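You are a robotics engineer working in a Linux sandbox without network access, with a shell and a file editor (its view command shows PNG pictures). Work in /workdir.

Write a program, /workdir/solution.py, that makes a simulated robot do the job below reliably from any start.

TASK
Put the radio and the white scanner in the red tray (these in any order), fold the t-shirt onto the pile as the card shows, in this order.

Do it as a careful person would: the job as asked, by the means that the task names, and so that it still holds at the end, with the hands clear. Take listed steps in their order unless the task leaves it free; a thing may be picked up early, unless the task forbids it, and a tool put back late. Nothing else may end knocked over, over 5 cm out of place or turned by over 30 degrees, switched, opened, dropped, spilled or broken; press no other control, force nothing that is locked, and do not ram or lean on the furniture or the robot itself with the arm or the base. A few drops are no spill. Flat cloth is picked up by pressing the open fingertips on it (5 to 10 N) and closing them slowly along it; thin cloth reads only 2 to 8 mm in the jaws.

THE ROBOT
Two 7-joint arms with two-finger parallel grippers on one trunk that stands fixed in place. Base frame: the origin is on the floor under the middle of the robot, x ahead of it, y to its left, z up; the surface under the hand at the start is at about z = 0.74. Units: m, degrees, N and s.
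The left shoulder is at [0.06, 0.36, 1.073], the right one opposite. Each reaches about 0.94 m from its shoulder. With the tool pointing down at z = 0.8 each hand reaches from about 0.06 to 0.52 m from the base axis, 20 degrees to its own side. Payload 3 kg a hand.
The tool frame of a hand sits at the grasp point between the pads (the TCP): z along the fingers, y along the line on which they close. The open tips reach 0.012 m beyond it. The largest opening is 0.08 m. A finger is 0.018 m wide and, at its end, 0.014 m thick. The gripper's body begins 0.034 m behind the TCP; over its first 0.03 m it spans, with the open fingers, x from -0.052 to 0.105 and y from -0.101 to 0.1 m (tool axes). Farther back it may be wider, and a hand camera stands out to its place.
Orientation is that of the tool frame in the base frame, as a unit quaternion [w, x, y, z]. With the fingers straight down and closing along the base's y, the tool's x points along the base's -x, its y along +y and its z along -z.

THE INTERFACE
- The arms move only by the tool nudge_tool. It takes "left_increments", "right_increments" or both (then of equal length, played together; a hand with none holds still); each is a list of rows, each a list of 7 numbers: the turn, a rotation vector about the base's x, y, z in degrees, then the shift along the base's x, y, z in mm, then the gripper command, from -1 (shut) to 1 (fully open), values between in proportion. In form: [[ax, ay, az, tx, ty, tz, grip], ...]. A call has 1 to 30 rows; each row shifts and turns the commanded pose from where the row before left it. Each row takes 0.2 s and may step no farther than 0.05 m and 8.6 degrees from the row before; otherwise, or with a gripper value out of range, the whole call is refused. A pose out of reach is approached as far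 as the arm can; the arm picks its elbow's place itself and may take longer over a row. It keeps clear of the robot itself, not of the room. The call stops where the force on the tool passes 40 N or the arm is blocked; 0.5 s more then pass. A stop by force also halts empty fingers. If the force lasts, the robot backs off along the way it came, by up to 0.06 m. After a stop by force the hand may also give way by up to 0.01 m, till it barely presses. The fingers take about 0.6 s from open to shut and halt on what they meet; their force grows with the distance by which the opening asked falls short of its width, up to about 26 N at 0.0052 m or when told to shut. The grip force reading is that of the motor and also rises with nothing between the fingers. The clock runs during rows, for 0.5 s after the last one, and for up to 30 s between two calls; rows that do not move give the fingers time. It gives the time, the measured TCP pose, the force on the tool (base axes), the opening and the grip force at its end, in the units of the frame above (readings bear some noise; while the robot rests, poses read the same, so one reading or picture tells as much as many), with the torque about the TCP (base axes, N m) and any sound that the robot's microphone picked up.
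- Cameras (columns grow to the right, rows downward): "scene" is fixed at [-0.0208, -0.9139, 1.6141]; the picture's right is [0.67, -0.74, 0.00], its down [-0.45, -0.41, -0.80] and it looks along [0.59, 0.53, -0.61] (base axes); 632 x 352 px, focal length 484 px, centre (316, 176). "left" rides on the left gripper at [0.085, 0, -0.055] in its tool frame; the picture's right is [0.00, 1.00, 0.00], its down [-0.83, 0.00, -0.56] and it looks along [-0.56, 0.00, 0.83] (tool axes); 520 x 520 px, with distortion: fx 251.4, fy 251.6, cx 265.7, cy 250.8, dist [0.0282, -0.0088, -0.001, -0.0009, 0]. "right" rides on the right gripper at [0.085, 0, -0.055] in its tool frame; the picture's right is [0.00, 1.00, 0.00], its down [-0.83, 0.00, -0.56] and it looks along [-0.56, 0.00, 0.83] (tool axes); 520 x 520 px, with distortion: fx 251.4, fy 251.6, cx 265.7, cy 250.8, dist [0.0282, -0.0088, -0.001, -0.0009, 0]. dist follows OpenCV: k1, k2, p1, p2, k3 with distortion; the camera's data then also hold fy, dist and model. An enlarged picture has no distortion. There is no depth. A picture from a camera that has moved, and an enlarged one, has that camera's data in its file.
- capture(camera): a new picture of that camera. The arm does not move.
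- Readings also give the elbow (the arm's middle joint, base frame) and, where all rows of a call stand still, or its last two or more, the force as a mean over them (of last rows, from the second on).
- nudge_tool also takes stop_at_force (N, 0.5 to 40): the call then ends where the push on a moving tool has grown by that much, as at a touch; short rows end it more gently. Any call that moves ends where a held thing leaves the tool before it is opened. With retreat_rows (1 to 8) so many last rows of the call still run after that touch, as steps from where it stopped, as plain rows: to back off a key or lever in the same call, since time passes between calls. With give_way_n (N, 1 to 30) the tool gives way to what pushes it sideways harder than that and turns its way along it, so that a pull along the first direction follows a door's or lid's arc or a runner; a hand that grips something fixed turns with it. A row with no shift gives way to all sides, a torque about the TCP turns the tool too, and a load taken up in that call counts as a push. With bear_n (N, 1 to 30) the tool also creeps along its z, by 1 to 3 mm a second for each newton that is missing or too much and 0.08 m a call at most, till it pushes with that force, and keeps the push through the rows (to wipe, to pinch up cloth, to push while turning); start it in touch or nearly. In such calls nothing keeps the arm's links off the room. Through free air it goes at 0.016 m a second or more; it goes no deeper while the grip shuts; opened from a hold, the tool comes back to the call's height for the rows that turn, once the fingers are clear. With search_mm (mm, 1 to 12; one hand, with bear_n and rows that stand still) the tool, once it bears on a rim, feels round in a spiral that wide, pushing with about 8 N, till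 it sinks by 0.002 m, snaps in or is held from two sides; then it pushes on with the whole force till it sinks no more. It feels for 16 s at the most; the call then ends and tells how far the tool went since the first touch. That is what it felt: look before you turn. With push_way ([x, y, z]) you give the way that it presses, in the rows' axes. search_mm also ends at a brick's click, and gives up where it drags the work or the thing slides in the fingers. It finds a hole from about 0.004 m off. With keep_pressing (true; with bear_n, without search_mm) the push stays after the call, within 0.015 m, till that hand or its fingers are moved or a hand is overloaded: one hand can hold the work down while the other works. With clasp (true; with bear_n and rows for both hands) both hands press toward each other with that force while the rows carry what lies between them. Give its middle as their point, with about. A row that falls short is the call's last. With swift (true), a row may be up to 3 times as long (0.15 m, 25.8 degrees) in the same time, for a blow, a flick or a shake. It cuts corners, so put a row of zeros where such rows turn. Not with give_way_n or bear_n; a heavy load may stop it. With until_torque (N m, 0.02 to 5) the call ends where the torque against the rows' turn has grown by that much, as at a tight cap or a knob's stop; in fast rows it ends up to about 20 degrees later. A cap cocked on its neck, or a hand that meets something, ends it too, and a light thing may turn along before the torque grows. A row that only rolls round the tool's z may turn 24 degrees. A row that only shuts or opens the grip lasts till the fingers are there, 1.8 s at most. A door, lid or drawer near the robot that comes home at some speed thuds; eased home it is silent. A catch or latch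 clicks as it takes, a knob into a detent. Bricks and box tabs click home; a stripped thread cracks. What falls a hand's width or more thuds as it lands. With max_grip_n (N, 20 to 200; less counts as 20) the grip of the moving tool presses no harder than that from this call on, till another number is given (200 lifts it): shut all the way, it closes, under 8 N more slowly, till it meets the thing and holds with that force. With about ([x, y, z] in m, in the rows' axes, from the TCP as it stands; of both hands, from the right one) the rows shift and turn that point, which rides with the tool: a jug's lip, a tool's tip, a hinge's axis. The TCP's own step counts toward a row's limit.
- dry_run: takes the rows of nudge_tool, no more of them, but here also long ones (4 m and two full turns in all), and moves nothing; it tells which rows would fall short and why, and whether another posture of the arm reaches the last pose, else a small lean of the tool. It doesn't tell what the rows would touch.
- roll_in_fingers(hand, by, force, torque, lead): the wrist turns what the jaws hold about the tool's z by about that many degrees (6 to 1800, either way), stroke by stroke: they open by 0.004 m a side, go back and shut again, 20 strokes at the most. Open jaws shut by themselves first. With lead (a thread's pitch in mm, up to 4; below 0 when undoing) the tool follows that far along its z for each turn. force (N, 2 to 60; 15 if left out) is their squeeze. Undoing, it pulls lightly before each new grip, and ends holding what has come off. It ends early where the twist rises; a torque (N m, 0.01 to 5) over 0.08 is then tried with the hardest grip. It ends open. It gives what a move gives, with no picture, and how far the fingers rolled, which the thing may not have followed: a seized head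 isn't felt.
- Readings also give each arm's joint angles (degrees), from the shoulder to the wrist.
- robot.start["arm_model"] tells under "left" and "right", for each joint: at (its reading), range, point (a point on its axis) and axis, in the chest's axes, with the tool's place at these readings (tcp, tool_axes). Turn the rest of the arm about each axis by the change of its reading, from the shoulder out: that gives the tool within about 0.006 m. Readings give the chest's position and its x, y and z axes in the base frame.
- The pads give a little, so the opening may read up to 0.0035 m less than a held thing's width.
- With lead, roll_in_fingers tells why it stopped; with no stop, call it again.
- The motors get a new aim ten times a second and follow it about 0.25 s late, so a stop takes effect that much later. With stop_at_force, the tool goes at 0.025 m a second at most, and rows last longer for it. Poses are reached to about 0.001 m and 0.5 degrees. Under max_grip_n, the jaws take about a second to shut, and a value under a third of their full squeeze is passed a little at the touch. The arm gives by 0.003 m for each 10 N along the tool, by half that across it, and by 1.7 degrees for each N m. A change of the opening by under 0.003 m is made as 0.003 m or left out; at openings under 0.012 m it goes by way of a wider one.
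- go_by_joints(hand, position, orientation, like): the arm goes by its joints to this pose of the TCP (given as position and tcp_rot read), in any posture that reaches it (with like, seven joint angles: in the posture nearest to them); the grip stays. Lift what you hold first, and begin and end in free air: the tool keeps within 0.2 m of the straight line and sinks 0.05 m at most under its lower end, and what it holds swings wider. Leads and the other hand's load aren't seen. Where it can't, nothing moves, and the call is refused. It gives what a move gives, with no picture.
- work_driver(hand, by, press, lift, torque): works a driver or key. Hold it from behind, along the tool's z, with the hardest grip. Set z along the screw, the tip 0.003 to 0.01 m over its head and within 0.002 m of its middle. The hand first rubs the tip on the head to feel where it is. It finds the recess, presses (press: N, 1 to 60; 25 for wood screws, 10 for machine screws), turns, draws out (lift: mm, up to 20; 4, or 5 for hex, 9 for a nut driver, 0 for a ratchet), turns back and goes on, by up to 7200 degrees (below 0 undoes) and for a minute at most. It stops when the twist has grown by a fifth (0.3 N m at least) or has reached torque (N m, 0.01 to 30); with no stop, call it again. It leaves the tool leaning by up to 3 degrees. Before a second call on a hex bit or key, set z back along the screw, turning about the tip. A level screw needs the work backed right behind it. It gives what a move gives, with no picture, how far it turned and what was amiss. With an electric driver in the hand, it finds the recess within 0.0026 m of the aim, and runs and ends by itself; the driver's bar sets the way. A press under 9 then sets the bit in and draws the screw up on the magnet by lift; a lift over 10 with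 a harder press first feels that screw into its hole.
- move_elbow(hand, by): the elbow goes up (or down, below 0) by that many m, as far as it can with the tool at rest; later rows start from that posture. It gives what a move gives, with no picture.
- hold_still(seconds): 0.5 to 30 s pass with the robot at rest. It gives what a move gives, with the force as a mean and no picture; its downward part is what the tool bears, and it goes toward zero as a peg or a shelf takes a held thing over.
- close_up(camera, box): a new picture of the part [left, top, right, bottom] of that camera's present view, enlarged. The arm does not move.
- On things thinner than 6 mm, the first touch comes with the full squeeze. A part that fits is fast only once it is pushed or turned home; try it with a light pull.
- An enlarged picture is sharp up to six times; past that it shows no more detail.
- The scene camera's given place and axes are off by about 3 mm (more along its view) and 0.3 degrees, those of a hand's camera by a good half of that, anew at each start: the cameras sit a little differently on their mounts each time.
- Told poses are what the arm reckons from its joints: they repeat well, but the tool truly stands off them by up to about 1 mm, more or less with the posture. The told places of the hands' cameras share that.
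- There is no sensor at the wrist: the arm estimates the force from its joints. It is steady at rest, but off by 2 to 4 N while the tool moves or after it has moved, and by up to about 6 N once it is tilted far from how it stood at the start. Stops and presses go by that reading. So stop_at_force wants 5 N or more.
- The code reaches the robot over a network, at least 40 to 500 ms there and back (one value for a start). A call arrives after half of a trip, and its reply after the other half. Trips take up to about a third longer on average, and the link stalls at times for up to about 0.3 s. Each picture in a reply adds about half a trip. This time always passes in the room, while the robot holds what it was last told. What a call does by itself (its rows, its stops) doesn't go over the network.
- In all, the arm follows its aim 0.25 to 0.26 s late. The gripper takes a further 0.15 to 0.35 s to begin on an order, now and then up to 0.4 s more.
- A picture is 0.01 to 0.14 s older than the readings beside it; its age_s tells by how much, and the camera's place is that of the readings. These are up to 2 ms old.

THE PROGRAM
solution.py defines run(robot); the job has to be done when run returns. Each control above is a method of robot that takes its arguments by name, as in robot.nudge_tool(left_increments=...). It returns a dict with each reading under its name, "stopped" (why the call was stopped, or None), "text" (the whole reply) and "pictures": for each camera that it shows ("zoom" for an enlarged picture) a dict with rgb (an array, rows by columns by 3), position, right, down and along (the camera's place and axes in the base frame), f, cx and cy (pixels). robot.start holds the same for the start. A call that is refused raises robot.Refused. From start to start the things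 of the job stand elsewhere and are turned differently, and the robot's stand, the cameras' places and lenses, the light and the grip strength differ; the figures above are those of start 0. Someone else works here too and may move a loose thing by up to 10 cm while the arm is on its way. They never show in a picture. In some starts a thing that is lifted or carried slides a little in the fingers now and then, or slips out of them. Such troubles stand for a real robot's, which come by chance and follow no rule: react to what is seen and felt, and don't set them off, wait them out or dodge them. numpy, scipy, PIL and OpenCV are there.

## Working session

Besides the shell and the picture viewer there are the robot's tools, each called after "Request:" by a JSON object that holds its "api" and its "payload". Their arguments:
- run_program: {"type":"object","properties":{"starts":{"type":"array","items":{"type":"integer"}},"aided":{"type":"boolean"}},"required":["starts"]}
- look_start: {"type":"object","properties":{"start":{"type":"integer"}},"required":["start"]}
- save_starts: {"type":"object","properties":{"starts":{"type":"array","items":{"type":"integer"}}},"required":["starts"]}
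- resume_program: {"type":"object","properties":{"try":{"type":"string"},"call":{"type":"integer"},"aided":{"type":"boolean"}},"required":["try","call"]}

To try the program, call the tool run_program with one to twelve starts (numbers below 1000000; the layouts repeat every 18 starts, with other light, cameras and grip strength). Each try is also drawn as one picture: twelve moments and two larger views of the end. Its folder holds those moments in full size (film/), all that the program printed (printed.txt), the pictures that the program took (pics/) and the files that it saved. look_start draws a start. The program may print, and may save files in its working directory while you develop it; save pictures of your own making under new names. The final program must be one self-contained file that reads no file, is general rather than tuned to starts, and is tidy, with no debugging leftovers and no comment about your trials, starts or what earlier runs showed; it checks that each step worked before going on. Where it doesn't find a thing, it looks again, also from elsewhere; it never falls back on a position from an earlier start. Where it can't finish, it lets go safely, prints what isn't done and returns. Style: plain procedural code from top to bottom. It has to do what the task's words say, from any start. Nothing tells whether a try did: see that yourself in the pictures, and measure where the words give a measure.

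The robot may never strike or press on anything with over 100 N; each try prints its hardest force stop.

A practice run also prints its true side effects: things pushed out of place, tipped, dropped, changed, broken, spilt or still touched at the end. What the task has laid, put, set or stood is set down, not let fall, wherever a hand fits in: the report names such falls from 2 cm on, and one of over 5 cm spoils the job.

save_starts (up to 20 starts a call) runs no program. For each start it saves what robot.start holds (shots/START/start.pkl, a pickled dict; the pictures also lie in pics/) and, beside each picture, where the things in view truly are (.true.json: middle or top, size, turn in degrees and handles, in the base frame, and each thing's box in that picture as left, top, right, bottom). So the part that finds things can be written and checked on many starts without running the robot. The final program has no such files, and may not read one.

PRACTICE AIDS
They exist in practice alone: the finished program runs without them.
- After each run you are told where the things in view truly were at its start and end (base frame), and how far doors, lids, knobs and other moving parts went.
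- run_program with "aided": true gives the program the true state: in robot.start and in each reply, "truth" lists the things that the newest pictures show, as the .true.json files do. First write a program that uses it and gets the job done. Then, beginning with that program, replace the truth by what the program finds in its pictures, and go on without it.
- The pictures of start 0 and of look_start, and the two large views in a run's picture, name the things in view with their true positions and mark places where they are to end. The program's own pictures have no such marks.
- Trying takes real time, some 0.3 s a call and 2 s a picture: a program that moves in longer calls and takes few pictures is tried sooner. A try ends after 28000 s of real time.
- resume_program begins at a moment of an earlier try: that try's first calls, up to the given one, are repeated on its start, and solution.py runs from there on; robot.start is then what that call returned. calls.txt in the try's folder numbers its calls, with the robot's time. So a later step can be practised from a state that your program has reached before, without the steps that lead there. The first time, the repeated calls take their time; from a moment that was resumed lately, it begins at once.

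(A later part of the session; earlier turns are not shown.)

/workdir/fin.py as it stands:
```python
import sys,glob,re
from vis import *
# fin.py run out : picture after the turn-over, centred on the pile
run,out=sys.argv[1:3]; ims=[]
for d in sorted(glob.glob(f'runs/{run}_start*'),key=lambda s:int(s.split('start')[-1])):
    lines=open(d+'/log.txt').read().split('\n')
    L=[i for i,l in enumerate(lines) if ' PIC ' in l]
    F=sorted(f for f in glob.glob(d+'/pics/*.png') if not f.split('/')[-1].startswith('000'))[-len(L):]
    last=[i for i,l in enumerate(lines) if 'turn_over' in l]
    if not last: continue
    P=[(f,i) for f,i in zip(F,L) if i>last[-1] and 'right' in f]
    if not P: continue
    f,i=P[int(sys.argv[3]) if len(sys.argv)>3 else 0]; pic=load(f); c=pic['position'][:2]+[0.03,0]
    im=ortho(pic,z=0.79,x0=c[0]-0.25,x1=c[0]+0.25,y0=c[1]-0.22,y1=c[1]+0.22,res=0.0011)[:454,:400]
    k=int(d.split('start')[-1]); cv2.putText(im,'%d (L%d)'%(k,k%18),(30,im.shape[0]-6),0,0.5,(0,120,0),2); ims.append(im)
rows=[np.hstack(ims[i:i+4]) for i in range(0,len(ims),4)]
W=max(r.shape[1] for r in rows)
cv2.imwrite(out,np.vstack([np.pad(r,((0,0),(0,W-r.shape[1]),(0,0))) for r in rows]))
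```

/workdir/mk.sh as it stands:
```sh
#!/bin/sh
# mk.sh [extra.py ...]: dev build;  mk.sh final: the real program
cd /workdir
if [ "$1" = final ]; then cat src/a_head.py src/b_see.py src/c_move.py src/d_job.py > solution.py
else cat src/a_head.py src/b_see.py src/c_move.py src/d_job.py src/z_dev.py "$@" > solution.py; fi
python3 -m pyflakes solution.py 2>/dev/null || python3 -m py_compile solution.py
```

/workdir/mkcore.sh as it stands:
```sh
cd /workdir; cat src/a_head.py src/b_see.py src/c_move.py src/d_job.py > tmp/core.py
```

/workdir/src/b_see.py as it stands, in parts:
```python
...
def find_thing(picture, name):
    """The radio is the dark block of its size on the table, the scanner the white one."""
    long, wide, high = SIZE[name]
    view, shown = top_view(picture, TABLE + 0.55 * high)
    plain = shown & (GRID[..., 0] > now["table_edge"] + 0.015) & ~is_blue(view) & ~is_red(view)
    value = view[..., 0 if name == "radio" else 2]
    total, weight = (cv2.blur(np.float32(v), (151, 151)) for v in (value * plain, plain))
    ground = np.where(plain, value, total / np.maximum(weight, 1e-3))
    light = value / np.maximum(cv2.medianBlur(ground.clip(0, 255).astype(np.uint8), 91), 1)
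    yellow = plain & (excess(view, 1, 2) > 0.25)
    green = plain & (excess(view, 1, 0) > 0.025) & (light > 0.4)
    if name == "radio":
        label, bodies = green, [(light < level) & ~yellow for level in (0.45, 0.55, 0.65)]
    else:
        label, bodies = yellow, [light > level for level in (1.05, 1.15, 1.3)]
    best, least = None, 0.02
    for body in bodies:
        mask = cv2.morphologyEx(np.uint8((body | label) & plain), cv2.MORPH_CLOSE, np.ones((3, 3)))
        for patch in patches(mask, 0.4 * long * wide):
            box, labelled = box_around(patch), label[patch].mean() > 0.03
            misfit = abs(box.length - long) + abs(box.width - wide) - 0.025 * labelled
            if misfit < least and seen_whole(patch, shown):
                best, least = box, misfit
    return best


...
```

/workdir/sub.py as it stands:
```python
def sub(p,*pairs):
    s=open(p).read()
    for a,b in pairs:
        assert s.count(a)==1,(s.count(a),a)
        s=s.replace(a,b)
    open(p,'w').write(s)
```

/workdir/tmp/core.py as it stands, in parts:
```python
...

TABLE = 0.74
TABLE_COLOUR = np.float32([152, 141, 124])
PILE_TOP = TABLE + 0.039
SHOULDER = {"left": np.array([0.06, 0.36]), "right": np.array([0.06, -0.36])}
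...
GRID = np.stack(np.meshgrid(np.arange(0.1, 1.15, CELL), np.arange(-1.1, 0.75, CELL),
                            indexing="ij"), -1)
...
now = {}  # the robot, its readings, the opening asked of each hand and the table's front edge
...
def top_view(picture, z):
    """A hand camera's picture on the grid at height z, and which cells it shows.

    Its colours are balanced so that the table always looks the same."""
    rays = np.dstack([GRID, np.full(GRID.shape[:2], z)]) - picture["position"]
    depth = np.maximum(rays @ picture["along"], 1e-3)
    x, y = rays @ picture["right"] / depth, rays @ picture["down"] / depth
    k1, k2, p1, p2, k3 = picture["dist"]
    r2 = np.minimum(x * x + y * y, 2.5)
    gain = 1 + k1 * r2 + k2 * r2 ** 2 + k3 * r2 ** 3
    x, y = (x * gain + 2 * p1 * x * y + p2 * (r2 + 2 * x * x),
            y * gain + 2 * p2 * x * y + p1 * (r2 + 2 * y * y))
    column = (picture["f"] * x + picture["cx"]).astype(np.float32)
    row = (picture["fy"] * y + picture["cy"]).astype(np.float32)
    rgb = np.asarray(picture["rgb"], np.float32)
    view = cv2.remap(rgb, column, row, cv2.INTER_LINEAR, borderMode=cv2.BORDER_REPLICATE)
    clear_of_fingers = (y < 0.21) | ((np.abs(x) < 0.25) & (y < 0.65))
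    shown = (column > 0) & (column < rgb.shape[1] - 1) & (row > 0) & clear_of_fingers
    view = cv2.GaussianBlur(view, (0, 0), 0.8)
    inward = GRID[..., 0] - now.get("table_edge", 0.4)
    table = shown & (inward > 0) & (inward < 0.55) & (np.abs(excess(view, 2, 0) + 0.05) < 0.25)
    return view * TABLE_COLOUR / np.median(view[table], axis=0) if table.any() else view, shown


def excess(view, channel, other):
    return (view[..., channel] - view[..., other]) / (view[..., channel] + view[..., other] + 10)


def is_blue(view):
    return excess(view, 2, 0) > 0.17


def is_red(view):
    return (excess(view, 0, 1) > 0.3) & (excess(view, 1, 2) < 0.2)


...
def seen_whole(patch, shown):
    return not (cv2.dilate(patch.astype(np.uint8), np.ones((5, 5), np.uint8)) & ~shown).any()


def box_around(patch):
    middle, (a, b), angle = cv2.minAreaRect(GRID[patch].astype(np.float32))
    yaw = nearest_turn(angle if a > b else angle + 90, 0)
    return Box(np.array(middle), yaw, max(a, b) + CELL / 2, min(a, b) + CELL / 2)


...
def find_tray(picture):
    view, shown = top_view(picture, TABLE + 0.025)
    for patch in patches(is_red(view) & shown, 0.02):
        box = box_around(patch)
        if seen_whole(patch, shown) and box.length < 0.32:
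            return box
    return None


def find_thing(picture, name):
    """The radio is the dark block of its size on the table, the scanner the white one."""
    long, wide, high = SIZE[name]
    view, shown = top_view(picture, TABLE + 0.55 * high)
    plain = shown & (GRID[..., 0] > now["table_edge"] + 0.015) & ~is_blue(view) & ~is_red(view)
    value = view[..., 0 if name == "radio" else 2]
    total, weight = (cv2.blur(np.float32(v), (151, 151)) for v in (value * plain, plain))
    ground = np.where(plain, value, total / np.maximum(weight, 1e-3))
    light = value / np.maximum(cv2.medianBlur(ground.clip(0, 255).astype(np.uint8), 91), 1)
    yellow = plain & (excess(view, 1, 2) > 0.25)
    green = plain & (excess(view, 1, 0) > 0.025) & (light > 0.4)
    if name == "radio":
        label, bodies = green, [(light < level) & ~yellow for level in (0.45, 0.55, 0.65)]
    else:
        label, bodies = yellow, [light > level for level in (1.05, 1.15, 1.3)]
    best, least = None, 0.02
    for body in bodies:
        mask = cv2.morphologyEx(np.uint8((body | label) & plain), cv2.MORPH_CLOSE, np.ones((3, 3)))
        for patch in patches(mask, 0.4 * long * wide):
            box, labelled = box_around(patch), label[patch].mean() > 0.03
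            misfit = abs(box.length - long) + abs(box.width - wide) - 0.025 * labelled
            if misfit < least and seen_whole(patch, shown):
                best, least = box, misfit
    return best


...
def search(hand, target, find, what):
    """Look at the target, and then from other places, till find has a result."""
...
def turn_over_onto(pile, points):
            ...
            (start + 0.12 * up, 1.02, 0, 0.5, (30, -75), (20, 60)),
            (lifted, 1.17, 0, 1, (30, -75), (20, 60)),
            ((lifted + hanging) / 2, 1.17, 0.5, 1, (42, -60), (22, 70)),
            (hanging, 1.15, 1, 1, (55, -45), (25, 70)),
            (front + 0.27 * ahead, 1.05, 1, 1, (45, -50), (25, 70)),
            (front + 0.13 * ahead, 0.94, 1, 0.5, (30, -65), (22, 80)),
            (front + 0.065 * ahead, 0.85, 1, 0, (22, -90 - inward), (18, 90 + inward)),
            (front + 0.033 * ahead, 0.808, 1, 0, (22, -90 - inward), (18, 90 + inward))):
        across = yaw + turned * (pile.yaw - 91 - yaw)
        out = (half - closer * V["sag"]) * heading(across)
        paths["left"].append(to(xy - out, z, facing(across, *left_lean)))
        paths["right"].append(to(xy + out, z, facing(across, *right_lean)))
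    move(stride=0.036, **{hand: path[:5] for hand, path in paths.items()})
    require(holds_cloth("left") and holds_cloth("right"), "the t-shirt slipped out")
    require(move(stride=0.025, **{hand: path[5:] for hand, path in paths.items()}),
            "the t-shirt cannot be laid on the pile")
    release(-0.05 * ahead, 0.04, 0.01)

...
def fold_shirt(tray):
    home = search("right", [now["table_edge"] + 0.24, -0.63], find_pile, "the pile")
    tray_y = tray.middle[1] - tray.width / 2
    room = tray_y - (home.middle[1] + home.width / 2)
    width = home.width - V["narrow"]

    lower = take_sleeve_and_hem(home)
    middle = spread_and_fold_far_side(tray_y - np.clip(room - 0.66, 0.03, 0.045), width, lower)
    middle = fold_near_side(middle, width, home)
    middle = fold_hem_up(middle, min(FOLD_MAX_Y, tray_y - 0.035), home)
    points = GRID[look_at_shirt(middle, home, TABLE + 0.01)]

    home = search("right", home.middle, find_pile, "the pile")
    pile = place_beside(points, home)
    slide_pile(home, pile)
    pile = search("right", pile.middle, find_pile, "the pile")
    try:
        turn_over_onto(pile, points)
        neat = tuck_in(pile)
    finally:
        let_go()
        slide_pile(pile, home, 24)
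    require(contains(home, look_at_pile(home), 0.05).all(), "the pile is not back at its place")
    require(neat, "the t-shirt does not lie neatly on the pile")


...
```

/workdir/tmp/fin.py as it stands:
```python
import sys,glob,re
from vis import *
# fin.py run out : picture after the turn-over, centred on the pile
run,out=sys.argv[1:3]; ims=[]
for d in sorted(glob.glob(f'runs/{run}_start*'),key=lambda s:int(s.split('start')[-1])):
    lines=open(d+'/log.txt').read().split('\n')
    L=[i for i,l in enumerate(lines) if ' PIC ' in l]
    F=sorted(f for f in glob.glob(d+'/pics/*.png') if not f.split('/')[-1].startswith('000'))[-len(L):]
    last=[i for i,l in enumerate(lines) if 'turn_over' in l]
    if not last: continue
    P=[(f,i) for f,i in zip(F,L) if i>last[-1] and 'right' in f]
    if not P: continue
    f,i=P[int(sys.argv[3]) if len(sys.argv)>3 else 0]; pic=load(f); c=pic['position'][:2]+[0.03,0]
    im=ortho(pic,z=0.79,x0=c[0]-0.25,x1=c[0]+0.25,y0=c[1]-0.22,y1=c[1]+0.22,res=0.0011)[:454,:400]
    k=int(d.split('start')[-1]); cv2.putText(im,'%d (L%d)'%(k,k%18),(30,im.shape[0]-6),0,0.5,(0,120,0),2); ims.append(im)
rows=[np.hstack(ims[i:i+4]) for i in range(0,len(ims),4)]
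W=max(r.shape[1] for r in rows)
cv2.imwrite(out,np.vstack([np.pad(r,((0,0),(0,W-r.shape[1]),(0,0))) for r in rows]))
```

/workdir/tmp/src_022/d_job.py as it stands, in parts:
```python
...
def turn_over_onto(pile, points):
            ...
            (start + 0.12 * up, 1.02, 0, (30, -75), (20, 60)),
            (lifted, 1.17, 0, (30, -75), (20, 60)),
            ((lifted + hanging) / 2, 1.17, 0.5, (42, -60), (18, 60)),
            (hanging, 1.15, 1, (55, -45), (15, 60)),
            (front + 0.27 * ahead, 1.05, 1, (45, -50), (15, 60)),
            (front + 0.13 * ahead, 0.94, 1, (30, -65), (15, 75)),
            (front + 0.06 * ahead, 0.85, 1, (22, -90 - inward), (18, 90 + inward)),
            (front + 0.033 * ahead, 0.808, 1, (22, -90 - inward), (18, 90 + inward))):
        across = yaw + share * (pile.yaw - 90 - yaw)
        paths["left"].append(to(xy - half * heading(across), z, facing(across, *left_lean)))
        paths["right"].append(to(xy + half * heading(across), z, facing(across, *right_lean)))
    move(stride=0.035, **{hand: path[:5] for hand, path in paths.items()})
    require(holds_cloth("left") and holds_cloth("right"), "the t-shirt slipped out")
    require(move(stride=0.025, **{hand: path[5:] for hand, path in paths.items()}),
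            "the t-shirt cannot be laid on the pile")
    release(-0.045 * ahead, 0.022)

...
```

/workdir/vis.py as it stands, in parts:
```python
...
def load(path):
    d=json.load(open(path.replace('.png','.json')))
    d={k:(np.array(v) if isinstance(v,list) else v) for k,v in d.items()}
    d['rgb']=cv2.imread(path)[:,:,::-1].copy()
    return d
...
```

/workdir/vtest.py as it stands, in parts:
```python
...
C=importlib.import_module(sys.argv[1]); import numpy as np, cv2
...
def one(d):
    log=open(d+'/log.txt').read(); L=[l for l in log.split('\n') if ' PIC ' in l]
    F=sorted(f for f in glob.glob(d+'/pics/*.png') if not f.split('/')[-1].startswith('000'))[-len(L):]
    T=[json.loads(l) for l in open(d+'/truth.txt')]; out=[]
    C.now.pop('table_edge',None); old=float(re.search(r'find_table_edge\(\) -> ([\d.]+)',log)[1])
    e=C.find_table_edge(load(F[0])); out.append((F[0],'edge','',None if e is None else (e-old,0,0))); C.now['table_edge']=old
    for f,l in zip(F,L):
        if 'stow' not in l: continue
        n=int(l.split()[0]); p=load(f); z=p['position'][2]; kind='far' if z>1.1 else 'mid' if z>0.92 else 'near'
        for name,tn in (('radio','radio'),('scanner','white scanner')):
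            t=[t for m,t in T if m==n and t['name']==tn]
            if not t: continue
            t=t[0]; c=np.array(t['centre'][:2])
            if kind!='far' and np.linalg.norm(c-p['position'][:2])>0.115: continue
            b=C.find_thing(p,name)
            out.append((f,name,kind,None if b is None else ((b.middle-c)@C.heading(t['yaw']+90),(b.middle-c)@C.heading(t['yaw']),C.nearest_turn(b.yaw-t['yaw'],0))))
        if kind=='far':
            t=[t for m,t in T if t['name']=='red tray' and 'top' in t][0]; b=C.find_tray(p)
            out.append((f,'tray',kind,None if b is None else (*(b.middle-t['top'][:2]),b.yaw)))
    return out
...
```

```bash
cd /workdir; python3 - <<'E'
from sub import sub
sub('src/d_job.py',('V["sag"]','0.02'),('V["narrow"]','0.004'),('pile.yaw - 91 - yaw','pile.yaw - 90 - yaw'))
sub('src/b_see.py',('''            box, labelled = box_around(patch), label[patch].mean() > 0.03
            misfit = abs(box.length - long) + abs(box.width - wide) - 0.025 * labelled
            if misfit < least and seen_whole(patch, shown):''','''            box = box_around(patch)
            misfit = abs(box.length - long) + abs(box.width - wide)
            if misfit < least and 0.03 < label[patch].mean() < 0.5 and seen_whole(patch, shown):'''),
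('best, least = None, 0.02','best, least = None, 0.04'),
('"""The radio is the dark block of its size on the table, the scanner the white one."""','"""The radio is a dark block with a green display, the scanner a white one with a yellow key."""'),
('''    plain = shown & (GRID[..., 0] > now["table_edge"] + 0.015) & ~is_blue(view) & ~is_red(view)
''','''    on_table = np.abs(GRID[..., 0] - now["table_edge"] - TABLE_DEPTH / 2) < TABLE_DEPTH / 2 - 0.015
    plain = shown & on_table & ~is_blue(view) & ~is_red(view)
'''))
sub('src/a_head.py',('TABLE = 0.74\n','TABLE = 0.74\nTABLE_DEPTH = 0.7\n'))
E
sh mkcore.sh; python3 vtest.py core 018 020 021 022 024 034
cat > tmp/vt3.py <<'E'
import sys,glob,json,re
sys.path.insert(0,'tmp'); sys.path.insert(0,'.')
src=open('tmp/core.py').read().replace('best, least = box, misfit','best, least = box, misfit; now["dbg"]=(misfit,label[patch].mean(),np.median(excess(view,1,0 if name=="radio" else 2)[patch&label]))')
import types; C=types.ModuleType('C'); exec(src,C.__dict__)
import pickle,numpy as np,cv2
from vis import load
R=[r for r in pickle.load(open('tmp/vt_core.pkl','rb')) if r[1] in C.SIZE and r[3]]
out={}
for f,name,kind,e in R[::2]:
    d=f.split('/pics')[0]; C.now['table_edge']=float(re.search(r'find_table_edge\(\) -> ([\d.]+)',open(d+'/log.txt').read())[1])
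    C.find_thing(load(f),name); out.setdefault((name,kind),[]).append(C.now['dbg'])
for k,v in out.items(): print(k,np.percentile(v,[0,2,50,98,100],0).T.round(3).tolist())
E
python3 tmp/vt3.py
```

```text
('edge', '') 72 none [] p95 [0.3 0.  0. ] max [0.8 0.  0. ]
('radio', 'far') 341 none ['018/268/018', '018/268/023'] p95 [4.1 9.9 1.6] max [ 6.6 13.   3. ]
('radio', 'mid') 89 none ['018/252/027', '020/270/026', '021/288/028', '022/306/026', '034/342/026'] p95 [2.8 7.1 2.9] max [5.1 9.8 3. ]
('radio', 'near') 85 none ['018/252/030', '022/306/029', '034/342/029'] p95 [ 3.2 11.6  3. ] max [ 4.5 15.   7.4]
('scanner', 'far') 341 none [] p95 [5.8 5.  1.2] max [8.4 7.2 2. ]
('scanner', 'mid') 91 none ['018/255/008', '020/273/008', '020/287/008', '021/291/008', '021/305/009', '022/309/008', '024/327/008', '034/345/008'] p95 [3.  5.2 1. ] max [4. 6. 2.]
('scanner', 'near') 90 none ['018/255/010', '020/273/011', '020/275/029', '020/287/011', '021/291/010', '021/305/011', '022/309/010', '024/327/011'] p95 [ 3.4 10.7  2.2] max [ 4.  12.7  3.1]
('tray', 'far') 341 none [] p95 [3. 5. 0.] max [4. 7. 0.]
('radio', 'far') [[0.001, 0.001, 0.005, 0.017, 0.017], [0.176, 0.176, 0.239, 0.258, 0.264], [0.039, 0.041, 0.047, 0.057, 0.058]]
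('radio', 'mid') [[0.001, 0.002, 0.006, 0.01, 0.011], [0.183, 0.186, 0.218, 0.229, 0.231], [0.043, 0.043, 0.048, 0.06, 0.06]]
('scanner', 'mid') [[0.001, 0.001, 0.002, 0.005, 0.005], [0.105, 0.108, 0.127, 0.141, 0.142], [0.39, 0.402, 0.503, 0.694, 0.731]]
('scanner', 'far') [[0.0, 0.0, 0.002, 0.004, 0.004], [0.076, 0.081, 0.099, 0.116, 0.12], [0.368, 0.38, 0.468, 0.55, 0.586]]
('radio', 'near') [[0.001, 0.002, 0.007, 0.017, 0.018], [0.179, 0.187, 0.222, 0.282, 0.296], [0.04, 0.041, 0.053, 0.067, 0.067]]
('scanner', 'near') [[0.001, 0.001, 0.005, 0.011, 0.018], [0.118, 0.122, 0.141, 0.226, 0.261], [0.332, 0.365, 0.492, 0.722, 0.741]]
```

```bash
cd /workdir; sed -i 's/excess(view, 1, 0) > 0.025/excess(view, 1, 0) > 0.018/' src/b_see.py; sh mkcore.sh; python3 vtest.py core 018 020 021 022 024 034 | grep radio; python3 - <<'E'
import pickle,numpy as np
R=[r for r in pickle.load(open('tmp/vt_core.pkl','rb')) if r[2] in('mid','near') and r[3]]
for name in ('radio','scanner'):
    S=[r for r in R if r[1]==name]
    d=np.array([np.subtract(b[3],a[3])[:2] for a,b in zip(S,S[1:]) if a[2]=='mid' and b[2]=='near' and a[0][:18]==b[0][:18]])*1000
    print(name,len(d),np.percentile(np.abs(d),[50,95,100],0).round(1).T)
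E
awk 'length>100{print FILENAME": "FNR": "length}' src/[a-d]*.py
```

```text
('radio', 'far') 341 none ['018/268/018', '018/268/023'] p95 [4.1 9.9 1.7] max [ 6.6 13.   3. ]
('radio', 'mid') 89 none ['018/252/027', '020/270/026', '021/288/028', '022/306/026', '034/342/026'] p95 [2.8 7.1 2.9] max [5.1 9.8 3. ]
('radio', 'near') 85 none ['018/252/030', '022/306/029', '034/342/029'] p95 [ 3.2 11.6  3. ] max [ 4.5 15.   7.4]
radio 82 [[0.5 2.  3.1]
 [1.8 5.8 8.2]]
scanner 73 [[0.4 1.3 4.9]
 [3.3 6.  8.6]]
src/d_job.py: 84: 104
src/d_job.py: 125: 102
src/d_job.py: 157: 104
src/d_job.py: 176: 101
src/d_job.py: 192: 102
src/d_job.py: 198: 101
src/d_job.py: 236: 103
src/d_job.py: 252: 102
src/d_job.py: 303: 102
src/d_job.py: 307: 101
```

```bash
cd /workdir; ./mk.sh
```

```text
(no output)
```

Request:
{"api": "run_program", "payload": {"starts": [349,351,352,353,355,356,357,358,359,361,363,364], "aided": true}}

```text
start 349: the program ran to its end; ended at 291 s after 122 calls; force stops 0; side effects: none; picture: runs/036_start349/film.png
truly, at the start (base frame, m): radio middle [0.361, 0.122, 0.753], turned -20.0 degrees; red tray top [0.52, 0.37, 0.744], turned -90.0 degrees; white scanner middle [0.706, 0.235, 0.751], turned 152.0 degrees; blue t-shirt middle [0.585, -0.193, 0.762], its own corners (two of the hem, then the upper outer ends) [[0.547, -0.267, 0.742], [0.372, -0.136, 0.742], [0.738, 0.069, 0.748], [0.49, -0.327, 0.741]], the middle of its top edge [0.787, -0.242, 0.742], 37% lying open; red tray middle [0.52, 0.37, 0.755], turned -90.0 degrees
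truly, at the end (base frame, m): radio middle [0.466, 0.371, 0.757], turned -89.0 degrees; red tray top [0.52, 0.37, 0.744], turned -90.0 degrees; white scanner middle [0.579, 0.373, 0.755], turned 90.0 degrees; blue t-shirt middle [0.489, -0.563, 0.793], its own corners (two of the hem, then the upper outer ends) [[0.614, -0.536, 0.789], [0.615, -0.618, 0.781], [0.566, -0.62, 0.8], [0.577, -0.493, 0.797]], the middle of its top edge [0.678, -0.578, 0.781], 27% lying open; folded blue t-shirt middle [0.514, -0.565, 0.769], turned -91.0 degrees; folded blue t-shirt middle [0.531, -0.571, 0.749], turned -93.0 degrees; red tray middle [0.52, 0.37, 0.755], turned -90.0 degrees

start 351: the program ran to its end; ended at 308 s after 126 calls; force stops 0; side effects: none; picture: runs/036_start351/film.png
truly, at the start (base frame, m): radio middle [0.328, 0.083, 0.753], turned 75.0 degrees; red tray top [0.47, 0.37, 0.744], turned -90.0 degrees; white scanner middle [0.434, 0.077, 0.751], turned 115.0 degrees; blue t-shirt middle [0.489, -0.215, 0.762], its own corners (two of the hem, then the upper outer ends) [[0.457, -0.292, 0.743], [0.272, -0.177, 0.742], [0.618, 0.059, 0.748], [0.406, -0.357, 0.741]], the middle of its top edge [0.694, -0.246, 0.742], 37% lying open; red tray middle [0.47, 0.37, 0.755], turned -90.0 degrees
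truly, at the end (base frame, m): radio middle [0.407, 0.367, 0.757], turned 90.0 degrees; red tray top [0.47, 0.37, 0.744], turned -90.0 degrees; white scanner middle [0.522, 0.368, 0.755], turned 90.0 degrees; blue t-shirt middle [0.428, -0.641, 0.794], its own corners (two of the hem, then the upper outer ends) [[0.546, -0.572, 0.783], [0.571, -0.691, 0.783], [0.52, -0.691, 0.801], [0.488, -0.574, 0.798]], the middle of its top edge [0.603, -0.631, 0.781], 27% lying open; folded blue t-shirt middle [0.456, -0.627, 0.769], turned -83.0 degrees; folded blue t-shirt middle [0.468, -0.621, 0.749], turned -84.0 degrees; red tray middle [0.47, 0.37, 0.755], turned -90.0 degrees

start 352: the program ran to its end; ended at 305 s after 127 calls; force stops 0; side effects: none; picture: runs/036_start352/film.png
truly, at the start (base frame, m): radio middle [0.435, 0.099, 0.753], turned -116.0 degrees; red tray top [0.52, 0.37, 0.744], turned -90.0 degrees; white scanner middle [0.591, 0.206, 0.751], turned 76.0 degrees; blue t-shirt middle [0.547, -0.195, 0.762], its own corners (two of the hem, then the upper outer ends) [[0.516, -0.272, 0.743], [0.328, -0.161, 0.742], [0.671, 0.082, 0.748], [0.466, -0.339, 0.741]], the middle of its top edge [0.752, -0.223, 0.742], 37% lying open; red tray middle [0.52, 0.37, 0.755], turned -90.0 degrees
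truly, at the end (base frame, m): radio middle [0.464, 0.365, 0.757], turned -90.0 degrees; red tray top [0.52, 0.37, 0.744], turned -90.0 degrees; white scanner middle [0.579, 0.374, 0.755], turned 90.0 degrees; blue t-shirt middle [0.5, -0.542, 0.794], its own corners (two of the hem, then the upper outer ends) [[0.625, -0.498, 0.783], [0.609, -0.651, 0.786], [0.606, -0.602, 0.78], [0.579, -0.469, 0.798]], the middle of its top edge [0.694, -0.565, 0.781], 29% lying open; folded blue t-shirt middle [0.511, -0.54, 0.769], turned -96.0 degrees; folded blue t-shirt middle [0.526, -0.553, 0.749], turned -98.0 degrees; red tray middle [0.52, 0.37, 0.755], turned -90.0 degrees

start 353: the program ran to its end; ended at 280 s after 124 calls; force stops 1, the hardest at 40 N; side effects: none; picture: runs/036_start353/film.png
truly, at the start (base frame, m): radio middle [0.303, 0.047, 0.753], turned 151.0 degrees; red tray top [0.47, 0.22, 0.744], turned -90.0 degrees; white scanner middle [0.507, -0.018, 0.751], turned 122.0 degrees; blue t-shirt middle [0.497, -0.335, 0.762], its own corners (two of the hem, then the upper outer ends) [[0.467, -0.413, 0.743], [0.278, -0.303, 0.742], [0.619, -0.058, 0.748], [0.417, -0.479, 0.741]], the middle of its top edge [0.703, -0.361, 0.742], 37% lying open; red tray middle [0.47, 0.22, 0.755], turned -90.0 degrees
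truly, at the end (base frame, m): radio middle [0.4, 0.246, 0.757], turned 97.0 degrees; red tray top [0.47, 0.222, 0.744], turned -90.0 degrees; white scanner middle [0.526, 0.225, 0.755], turned 90.0 degrees; blue t-shirt middle [0.564, -0.043, 0.754], its own corners (two of the hem, then the upper outer ends) [[0.537, -0.187, 0.745], [0.597, -0.196, 0.745], [0.633, -0.12, 0.749], [0.497, -0.11, 0.749]], the middle of its top edge [0.562, -0.199, 0.742], 26% lying open; red tray middle [0.47, 0.222, 0.755], turned -90.0 degrees; folded blue t-shirt middle [0.448, -0.765, 0.769], turned -85.0 degrees; folded blue t-shirt middle [0.461, -0.765, 0.749], turned -86.0 degrees
Not done: the t-shirt folded on its pile (the fold cannot be pinched).

start 355: the program ran to its end; ended at 271 s after 124 calls; force stops 0; side effects: none; picture: runs/036_start355/film.png
truly, at the start (base frame, m): radio middle [0.402, 0.133, 0.753], turned -73.0 degrees; red tray top [0.57, 0.37, 0.744], turned -90.0 degrees; white scanner middle [0.737, 0.193, 0.751], turned -39.0 degrees; blue t-shirt middle [0.626, -0.174, 0.762], its own corners (two of the hem, then the upper outer ends) [[0.595, -0.251, 0.743], [0.409, -0.137, 0.742], [0.754, 0.101, 0.748], [0.544, -0.316, 0.741]], the middle of its top edge [0.831, -0.204, 0.742], 37% lying open; red tray middle [0.57, 0.37, 0.755], turned -90.0 degrees
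truly, at the end (base frame, m): radio middle [0.512, 0.367, 0.757], turned -90.0 degrees; red tray top [0.57, 0.37, 0.744], turned -90.0 degrees; white scanner middle [0.625, 0.371, 0.755], turned -90.0 degrees; blue t-shirt middle [0.516, -0.578, 0.794], its own corners (two of the hem, then the upper outer ends) [[0.643, -0.55, 0.79], [0.648, -0.683, 0.789], [0.597, -0.663, 0.801], [0.604, -0.52, 0.796]], the middle of its top edge [0.69, -0.616, 0.781], 27% lying open; folded blue t-shirt middle [0.542, -0.577, 0.769], turned -99.0 degrees; folded blue t-shirt middle [0.556, -0.586, 0.749], turned -101.0 degrees; red tray middle [0.57, 0.37, 0.755], turned -90.0 degrees

start 356: the program ran to its end; ended at 273 s after 126 calls; force stops 0; side effects: none; picture: runs/036_start356/film.png
truly, at the start (base frame, m): radio middle [0.384, 0.106, 0.753], turned 24.0 degrees; red tray top [0.47, 0.37, 0.744], turned -90.0 degrees; white scanner middle [0.628, 0.19, 0.751], turned 46.0 degrees; blue t-shirt middle [0.527, -0.193, 0.762], its own corners (two of the hem, then the upper outer ends) [[0.492, -0.268, 0.743], [0.312, -0.144, 0.742], [0.671, 0.074, 0.748], [0.437, -0.331, 0.741]], the middle of its top edge [0.731, -0.235, 0.742], 37% lying open; red tray middle [0.47, 0.37, 0.755], turned -90.0 degrees; folded blue t-shirt middle [0.454, -0.533, 0.769], turned -90.0 degrees; folded blue t-shirt middle [0.471, -0.53, 0.749], turned -93.0 degrees
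truly, at the end (base frame, m): radio middle [0.411, 0.368, 0.757], turned -90.0 degrees; red tray top [0.47, 0.37, 0.744], turned -90.0 degrees; white scanner middle [0.525, 0.374, 0.755], turned 90.0 degrees; blue t-shirt middle [0.422, -0.539, 0.793], its own corners (two of the hem, then the upper outer ends) [[0.546, -0.498, 0.786], [0.548, -0.598, 0.782], [0.513, -0.598, 0.795], [0.504, -0.472, 0.799]], the middle of its top edge [0.609, -0.554, 0.781], 28% lying open; folded blue t-shirt middle [0.452, -0.534, 0.769], turned -90.0 degrees; folded blue t-shirt middle [0.468, -0.539, 0.749], turned -92.0 degrees; red tray middle [0.47, 0.37, 0.755], turned -90.0 degrees

start 357: the program ran to its end; ended at 309 s after 138 calls; force stops 0; side effects: none; picture: runs/036_start357/film.png
truly, at the start (base frame, m): radio middle [0.434, 0.164, 0.753], turned 150.0 degrees; red tray top [0.52, 0.42, 0.744], turned -90.0 degrees; white scanner middle [0.615, 0.234, 0.751], turned 113.0 degrees; blue t-shirt middle [0.576, -0.134, 0.762], its own corners (two of the hem, then the upper outer ends) [[0.548, -0.212, 0.743], [0.357, -0.106, 0.742], [0.693, 0.146, 0.748], [0.5, -0.28, 0.741]], the middle of its top edge [0.783, -0.156, 0.742], 37% lying open; red tray middle [0.52, 0.42, 0.755], turned -90.0 degrees
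truly, at the end (base frame, m): radio middle [0.46, 0.42, 0.757], turned 90.0 degrees; red tray top [0.52, 0.42, 0.744], turned -90.0 degrees; white scanner middle [0.574, 0.421, 0.755], turned 90.0 degrees; blue t-shirt middle [0.483, -0.543, 0.796], its own corners (two of the hem, then the upper outer ends) [[0.59, -0.513, 0.784], [0.602, -0.636, 0.786], [0.592, -0.599, 0.791], [0.56, -0.468, 0.799]], the middle of its top edge [0.668, -0.525, 0.781], 27% lying open; folded blue t-shirt middle [0.506, -0.547, 0.769], turned -90.0 degrees; folded blue t-shirt middle [0.523, -0.552, 0.749], turned -92.0 degrees; red tray middle [0.52, 0.42, 0.755], turned -90.0 degrees

start 358: the program ran to its end; ended at 285 s after 126 calls; force stops 0; side effects: none; picture: runs/036_start358/film.png
truly, at the start (base frame, m): radio middle [0.327, 0.173, 0.753], turned 33.0 degrees; red tray top [0.47, 0.37, 0.744], turned -90.0 degrees; white scanner middle [0.56, 0.154, 0.751], turned -111.0 degrees; blue t-shirt middle [0.464, -0.185, 0.762], its own corners (two of the hem, then the upper outer ends) [[0.422, -0.257, 0.743], [0.253, -0.119, 0.742], [0.628, 0.07, 0.748], [0.363, -0.315, 0.741]], the middle of its top edge [0.663, -0.243, 0.742], 37% lying open; red tray middle [0.47, 0.37, 0.755], turned -90.0 degrees
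truly, at the end (base frame, m): radio middle [0.415, 0.375, 0.757], turned 90.0 degrees; red tray top [0.47, 0.37, 0.744], turned -90.0 degrees; white scanner middle [0.526, 0.375, 0.755], turned -90.0 degrees; blue t-shirt middle [0.43, -0.638, 0.794], its own corners (two of the hem, then the upper outer ends) [[0.557, -0.603, 0.781], [0.55, -0.725, 0.784], [0.515, -0.703, 0.805], [0.515, -0.573, 0.79]], the middle of its top edge [0.614, -0.655, 0.781], 27% lying open; folded blue t-shirt middle [0.46, -0.631, 0.769], turned -92.0 degrees; folded blue t-shirt middle [0.476, -0.64, 0.749], turned -94.0 degrees; red tray middle [0.47, 0.37, 0.755], turned -90.0 degrees

start 359: the program ran to its end; ended at 312 s after 132 calls; force stops 0; side effects: none; picture: runs/036_start359/film.png
truly, at the start (base frame, m): radio middle [0.634, 0.168, 0.753], turned 61.0 degrees; red tray top [0.57, 0.37, 0.744], turned -90.0 degrees; white scanner middle [0.734, 0.228, 0.751], turned 96.0 degrees; blue t-shirt middle [0.577, -0.194, 0.762], its own corners (two of the hem, then the upper outer ends) [[0.54, -0.268, 0.743], [0.363, -0.141, 0.742], [0.724, 0.071, 0.748], [0.485, -0.33, 0.741]], the middle of its top edge [0.78, -0.239, 0.742], 37% lying open; red tray middle [0.57, 0.37, 0.755], turned -90.0 degrees
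truly, at the end (base frame, m): radio middle [0.627, 0.372, 0.757], turned 90.0 degrees; red tray top [0.57, 0.37, 0.744], turned -90.0 degrees; white scanner middle [0.512, 0.374, 0.755], turned 90.0 degrees; blue t-shirt middle [0.533, -0.615, 0.795], its own corners (two of the hem, then the upper outer ends) [[0.654, -0.535, 0.792], [0.647, -0.658, 0.793], [0.631, -0.661, 0.792], [0.587, -0.521, 0.798]], the middle of its top edge [0.723, -0.59, 0.781], 29% lying open; folded blue t-shirt middle [0.56, -0.609, 0.769], turned -83.0 degrees; folded blue t-shirt middle [0.573, -0.603, 0.749], turned -84.0 degrees; red tray middle [0.57, 0.37, 0.755], turned -90.0 degrees

start 361: the program ran to its end; ended at 281 s after 126 calls; force stops 0; side effects: none; picture: runs/036_start361/film.png
truly, at the start (base frame, m): radio middle [0.487, 0.168, 0.753], turned -1.0 degrees; red tray top [0.52, 0.37, 0.744], turned -90.0 degrees; white scanner middle [0.767, 0.15, 0.751], turned 19.0 degrees; blue t-shirt middle [0.506, -0.213, 0.762], its own corners (two of the hem, then the upper outer ends) [[0.475, -0.29, 0.743], [0.289, -0.177, 0.742], [0.633, 0.062, 0.748], [0.424, -0.356, 0.741]], the middle of its top edge [0.712, -0.243, 0.742], 37% lying open; red tray middle [0.52, 0.37, 0.755], turned -90.0 degrees
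truly, at the end (base frame, m): radio middle [0.464, 0.37, 0.757], turned -90.0 degrees; red tray top [0.52, 0.37, 0.744], turned -90.0 degrees; white scanner middle [0.577, 0.372, 0.755], turned -89.0 degrees; blue t-shirt middle [0.498, -0.559, 0.794], its own corners (two of the hem, then the upper outer ends) [[0.616, -0.5, 0.785], [0.626, -0.597, 0.783], [0.596, -0.633, 0.799], [0.584, -0.469, 0.803]], the middle of its top edge [0.683, -0.553, 0.781], 28% lying open; folded blue t-shirt middle [0.521, -0.555, 0.769], turned -85.0 degrees; folded blue t-shirt middle [0.534, -0.553, 0.749], turned -86.0 degrees; red tray middle [0.52, 0.37, 0.755], turned -90.0 degrees

start 363: the program ran to its end; ended at 309 s after 127 calls; force stops 0; side effects: none; picture: runs/036_start363/film.png
truly, at the start (base frame, m): radio middle [0.556, -0.043, 0.753], turned -142.0 degrees; red tray top [0.67, 0.27, 0.744], turned -90.0 degrees; white scanner middle [0.706, 0.06, 0.751], turned -19.0 degrees; blue t-shirt middle [0.7, -0.306, 0.762], its own corners (two of the hem, then the upper outer ends) [[0.667, -0.382, 0.743], [0.484, -0.265, 0.742], [0.834, -0.034, 0.748], [0.615, -0.447, 0.741]], the middle of its top edge [0.905, -0.34, 0.742], 37% lying open; red tray middle [0.67, 0.27, 0.755], turned -90.0 degrees
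truly, at the end (base frame, m): radio middle [0.613, 0.264, 0.757], turned -90.0 degrees; red tray top [0.67, 0.27, 0.744], turned -90.0 degrees; white scanner middle [0.728, 0.269, 0.755], turned -90.0 degrees; blue t-shirt middle [0.633, -0.686, 0.795], its own corners (two of the hem, then the upper outer ends) [[0.748, -0.633, 0.785], [0.769, -0.71, 0.784], [0.726, -0.755, 0.804], [0.695, -0.618, 0.79]], the middle of its top edge [0.82, -0.667, 0.781], 27% lying open; folded blue t-shirt middle [0.661, -0.678, 0.769], turned -82.0 degrees; folded blue t-shirt middle [0.676, -0.673, 0.749], turned -84.0 degrees

start 364: the program ran to its end; ended at 291 s after 131 calls; force stops 0; side effects: none; picture: runs/036_start364/film.png
truly, at the start (base frame, m): radio middle [0.388, 0.159, 0.753], turned 179.0 degrees; red tray top [0.47, 0.42, 0.744], turned -90.0 degrees; white scanner middle [0.626, 0.248, 0.751], turned -118.0 degrees; blue t-shirt middle [0.581, -0.14, 0.762], its own corners (two of the hem, then the upper outer ends) [[0.559, -0.22, 0.743], [0.36, -0.129, 0.742], [0.675, 0.149, 0.748], [0.516, -0.291, 0.741]], the middle of its top edge [0.788, -0.145, 0.742], 37% lying open; red tray middle [0.47, 0.42, 0.755], turned -90.0 degrees
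truly, at the end (base frame, m): radio middle [0.414, 0.423, 0.757], turned 89.0 degrees; red tray top [0.47, 0.42, 0.744], turned -90.0 degrees; white scanner middle [0.526, 0.424, 0.755], turned -90.0 degrees; blue t-shirt middle [0.396, -0.51, 0.793], its own corners (two of the hem, then the upper outer ends) [[0.523, -0.475, 0.786], [0.526, -0.593, 0.794], [0.488, -0.572, 0.789], [0.472, -0.446, 0.792]], the middle of its top edge [0.583, -0.5, 0.781], 28% lying open; folded blue t-shirt middle [0.431, -0.509, 0.769], turned -89.0 degrees; folded blue t-shirt middle [0.444, -0.51, 0.749], turned -90.0 degrees; red tray middle [0.47, 0.42, 0.755], turned -90.0 degrees
```

```bash
cd /workdir; python3 fin.py 036 tmp/fin.png -2;  python3 met.py 036 | sed 's/own.*top/top/' | cut -c1-150; grep -A30 "place_beside" runs/036_start353/log.txt | cut -c1-260
```

```text
349 L7 [] hem 53/76 fold 68/61 stops 1 short 0
    corners [[-180,-133],[-174,137],[147,-123],[149,117]] neck [164,-10] top 38 | pile moved [-2. -1.] 1 
351 L9 [] hem 68/60 fold 84/64 stops 0 short 0
    corners [[-179,-143],[-185,119],[146,-116],[129,114]] neck [145,-22] top 45 | pile moved [ 7. -4.] -1 
352 L10 [] hem 39/71 fold 37/44 stops 1 short 0
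    corners [[-172,-125],[-162,134],[177,-116],[158,128]] neck [185,-6] top 42 | pile moved [-8. -1.] 0 
353 L11 [] hem 66/66 fold 70/504 stops 3 short 1
    corners [[287,540],[36,579],[333,838],[51,869]] neck [163,554] top 17 | pile moved [0. 0.] 0 Not done: the t-shirt folded on its pile (the fold ca
355 L13 [] hem 50/38 fold 70/60 stops 2 short 0
    corners [[-176,-142],[-185,129],[149,-128],[136,106]] neck [152,-15] top 41 | pile moved [-21.   3.] 1 
356 L14 [] hem 68/72 fold 77/65 stops 1 short 0
    corners [[-186,-136],[-180,129],[153,-129],[142,106]] neck [157,-20] top 41 | pile moved [-2. -1.] 0 
357 L15 [] hem 47/45 fold 60/65 stops 1 short 0
    corners [[-172,-130],[-185,123],[164,-87],[141,144]] neck [162,22] top 45 | pile moved [0. 4.] 0 
358 L16 [] hem 57/62 fold 53/69 stops 0 short 0
    corners [[-180,-140],[-185,130],[150,-127],[134,116]] neck [155,-19] top 41 | pile moved [-2.  1.] 0 
359 L17 [] hem 47/47 fold 47/62 stops 2 short 0
    corners [[-183,-141],[-175,132],[161,-119],[135,131]] neck [164,-1] top 43 | pile moved [6. 2.] -1 
361 L1 [] hem 62/66 fold 70/66 stops 0 short 0
    corners [[-181,-130],[-181,126],[142,-127],[161,109]] neck [162,-12] top 37 | pile moved [ 3. -1.] 0 
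363 L3 [] hem 44/48 fold 73/48 stops 0 short 0
    corners [[-176,-131],[-178,134],[155,-131],[137,113]] neck [159,-11] top 47 | pile moved [0. 0.] 0 
364 L4 [] hem 55/70 fold 72/80 stops 2 short 0
    corners [[-190,-132],[-183,132],[142,-123],[135,128]] neck [152,6] top 37 | pile moved [ 2. -2.] -1 
      place_beside(([0.4367, -0.7677] 5.7768 0.3510 0.2734)) -> ([0.4367, -0.3757] 0.0000 0.3510 0.2734)
 91 slide_pile:690               t=195/1046 r [ 0.454 -0.939  0.8  ] F[-0.7, 0.5, 0.4] o0.0794 
 92 slide_pile:691               t=198/1054 r [ 0.454 -0.939  0.759] F[1.0, -2.3, 2.1] o0.0794 
 93 slide_pile:693               t=215/1127 r [ 0.436 -0.526  0.759] F[-0.5, -0.7, 1.3] o0.0794 
 94 slide_pile:694               t=216/1129 r [ 0.437 -0.546  0.759] F[-2.2, 2.0, 0.9] o0.0794 
 95 slide_pile:697               t=217/1132 r [ 0.436 -0.577  0.939] F[-0.8, -0.3, 0.3] o0.0794 
 96 search:407/go:381            t=221/1135 r [ 0.477 -0.376  1.28 ] F[-1.8, 1.4, 1.0] o0.0794 
 97 search:407/capture:389       PIC right
      find_pile() -> ([0.421, -0.3731] 1.4494 0.3485 0.2711)
      sides_of() -> ((179.9364 -0.4265) (-4.1768 0.7023) -2.1202)
 98 turn_over_on:719             t=224/1140 l [0.444 0.093 0.899] F[0.2, 0.0, -1.0] o0.0500 r [ 0.673 -0.19   1.   ] F[0.0, -0.3, 0.4] o0.0504 
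 99 turn_over_on:721/pinch:422   t=225/1146 l [0.444 0.092 0.765] F[-0.4, 0.3, 1.2] o0.0500 
100 turn_over_on:721/pinch:425   t=226/1159 l [0.445 0.092 0.76 ] F[-1.6, 0.5, 6.1] o0.0500 
101 turn_over_on:721/set_fingers:374 t=228/1183 l [0.445 0.092 0.76 ] F[-0.5, 0.7, 5.3] o0.0073 
102 turn_over_on:723             t=230/1214 l [0.445 0.093 0.777] F[-0.5, 1.2, 2.6] o0.0070 r [0.693 0.089 0.84 ] F[-0.8, -0.4, 1.5] o0.0504 
103 turn_over_on:725/pinch:422   t=232/1238 r [0.693 0.088 0.764] F[-0.7, -0.4, 1.6] o0.0504 STOP stopped in row 2 (left hand): the force on the tool passed its limit at 40 N (the readings are from after the stop); the commanded pose is now the measured one
104 let_go:446                   t=234/1271 l [0.446 0.092 0.766] F[-1.3, 2.6, 1.5] o0.0066 
105 let_go:448                   t=236/1298 l [0.445 0.092 0.766] F[-0.1, 0.8, 0.1] o0.0794 
106 let_go:449                   t=237/1319 l [0.445 0.093 0.875] F[0.2, -1.5, -1.4] o0.0801 
   SHORT left : row 4 (row 4: the arm would meet the other arm; short by 0.037 m and 0.0 degrees) [-27.8, 15.0, 59.7, 142.8, -25.0, 31.8, 47.7] [28.5, 65.1, 11.5, 63.0, -16.9, 50.0, 45.9]
107 let_go:448                   t=238/1333 r [0.692 0.088 0.764] F[-1.3, -0.1, 1.5] o0.0798 
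108 let_go:449                   t=240/1348 r [0.692 0.087 0.949] F[-0.9, -1.3, -0.7] o0.0801 
109 slide_pile:690               t=244/1351 r [ 0.416 -0.2    0.8  ] F[-0.4, -1.3, 2.6] o0.0801 
110 slide_pile:691               t=246/1363 r [ 0.417 -0.202  0.757] F[-1.3, -0.8, 3.2] o0.0801 
111 slide_pile:693               t=254/1389 r [ 0.419 -0.378  0.757] F[-0.8, 0.1, 1.4] o0.0801 STOP stopped in row 5 (right hand): the force on the tool changed by as much as was asked; the commanded pose now lies on the row's line, as far along as the tool go
112 slide_pile:694               t=255/1391 r [ 0.419 -0.357  0.756] F[-2.0, 1.0, 0.0] o0.0801 
113 slide_pile:693               t=264/1405 r [ 0.422 -0.558  0.756] F[-0.3, -0.7, 1.0] o0.0801 STOP stopped in row 5 (right hand): the force on the tool changed by as much as was asked; the commanded pose now lies on the row's line, as far along as the tool g
114 slide_pile:694               t=265/1405 r [ 0.422 -0.538  0.757] F[-1.2, -0.8, -0.4] o0.0801 
115 slide_pile:693               t=269/1410 r [ 0.421 -0.619  0.756] F[-2.5, 2.2, 0.4] o0.0801 
116 slide_pile:694               t=270/1412 r [ 0.421 -0.599  0.757] F[-2.2, -0.5, -0.3] o0.0801 
117 slide_pile:697               t=271/1413 r [ 0.421 -0.568  0.936] F[-0.3, -2.1, 0.7] o0.0801 Traceback (most recent call last):
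  File "/workdir/fin.py", line 13, in <module>
    f,i=P[int(sys.argv[3]) if len(sys.argv)>3 else 0]; pic=load(f); c=pic['position'][:2]+[0.03,0]
        ~^^^^^^^^^^^^^^^^^^^^^^^^^^^^^^^^^^^^^^^^^^^^
IndexError: list index out of range
```

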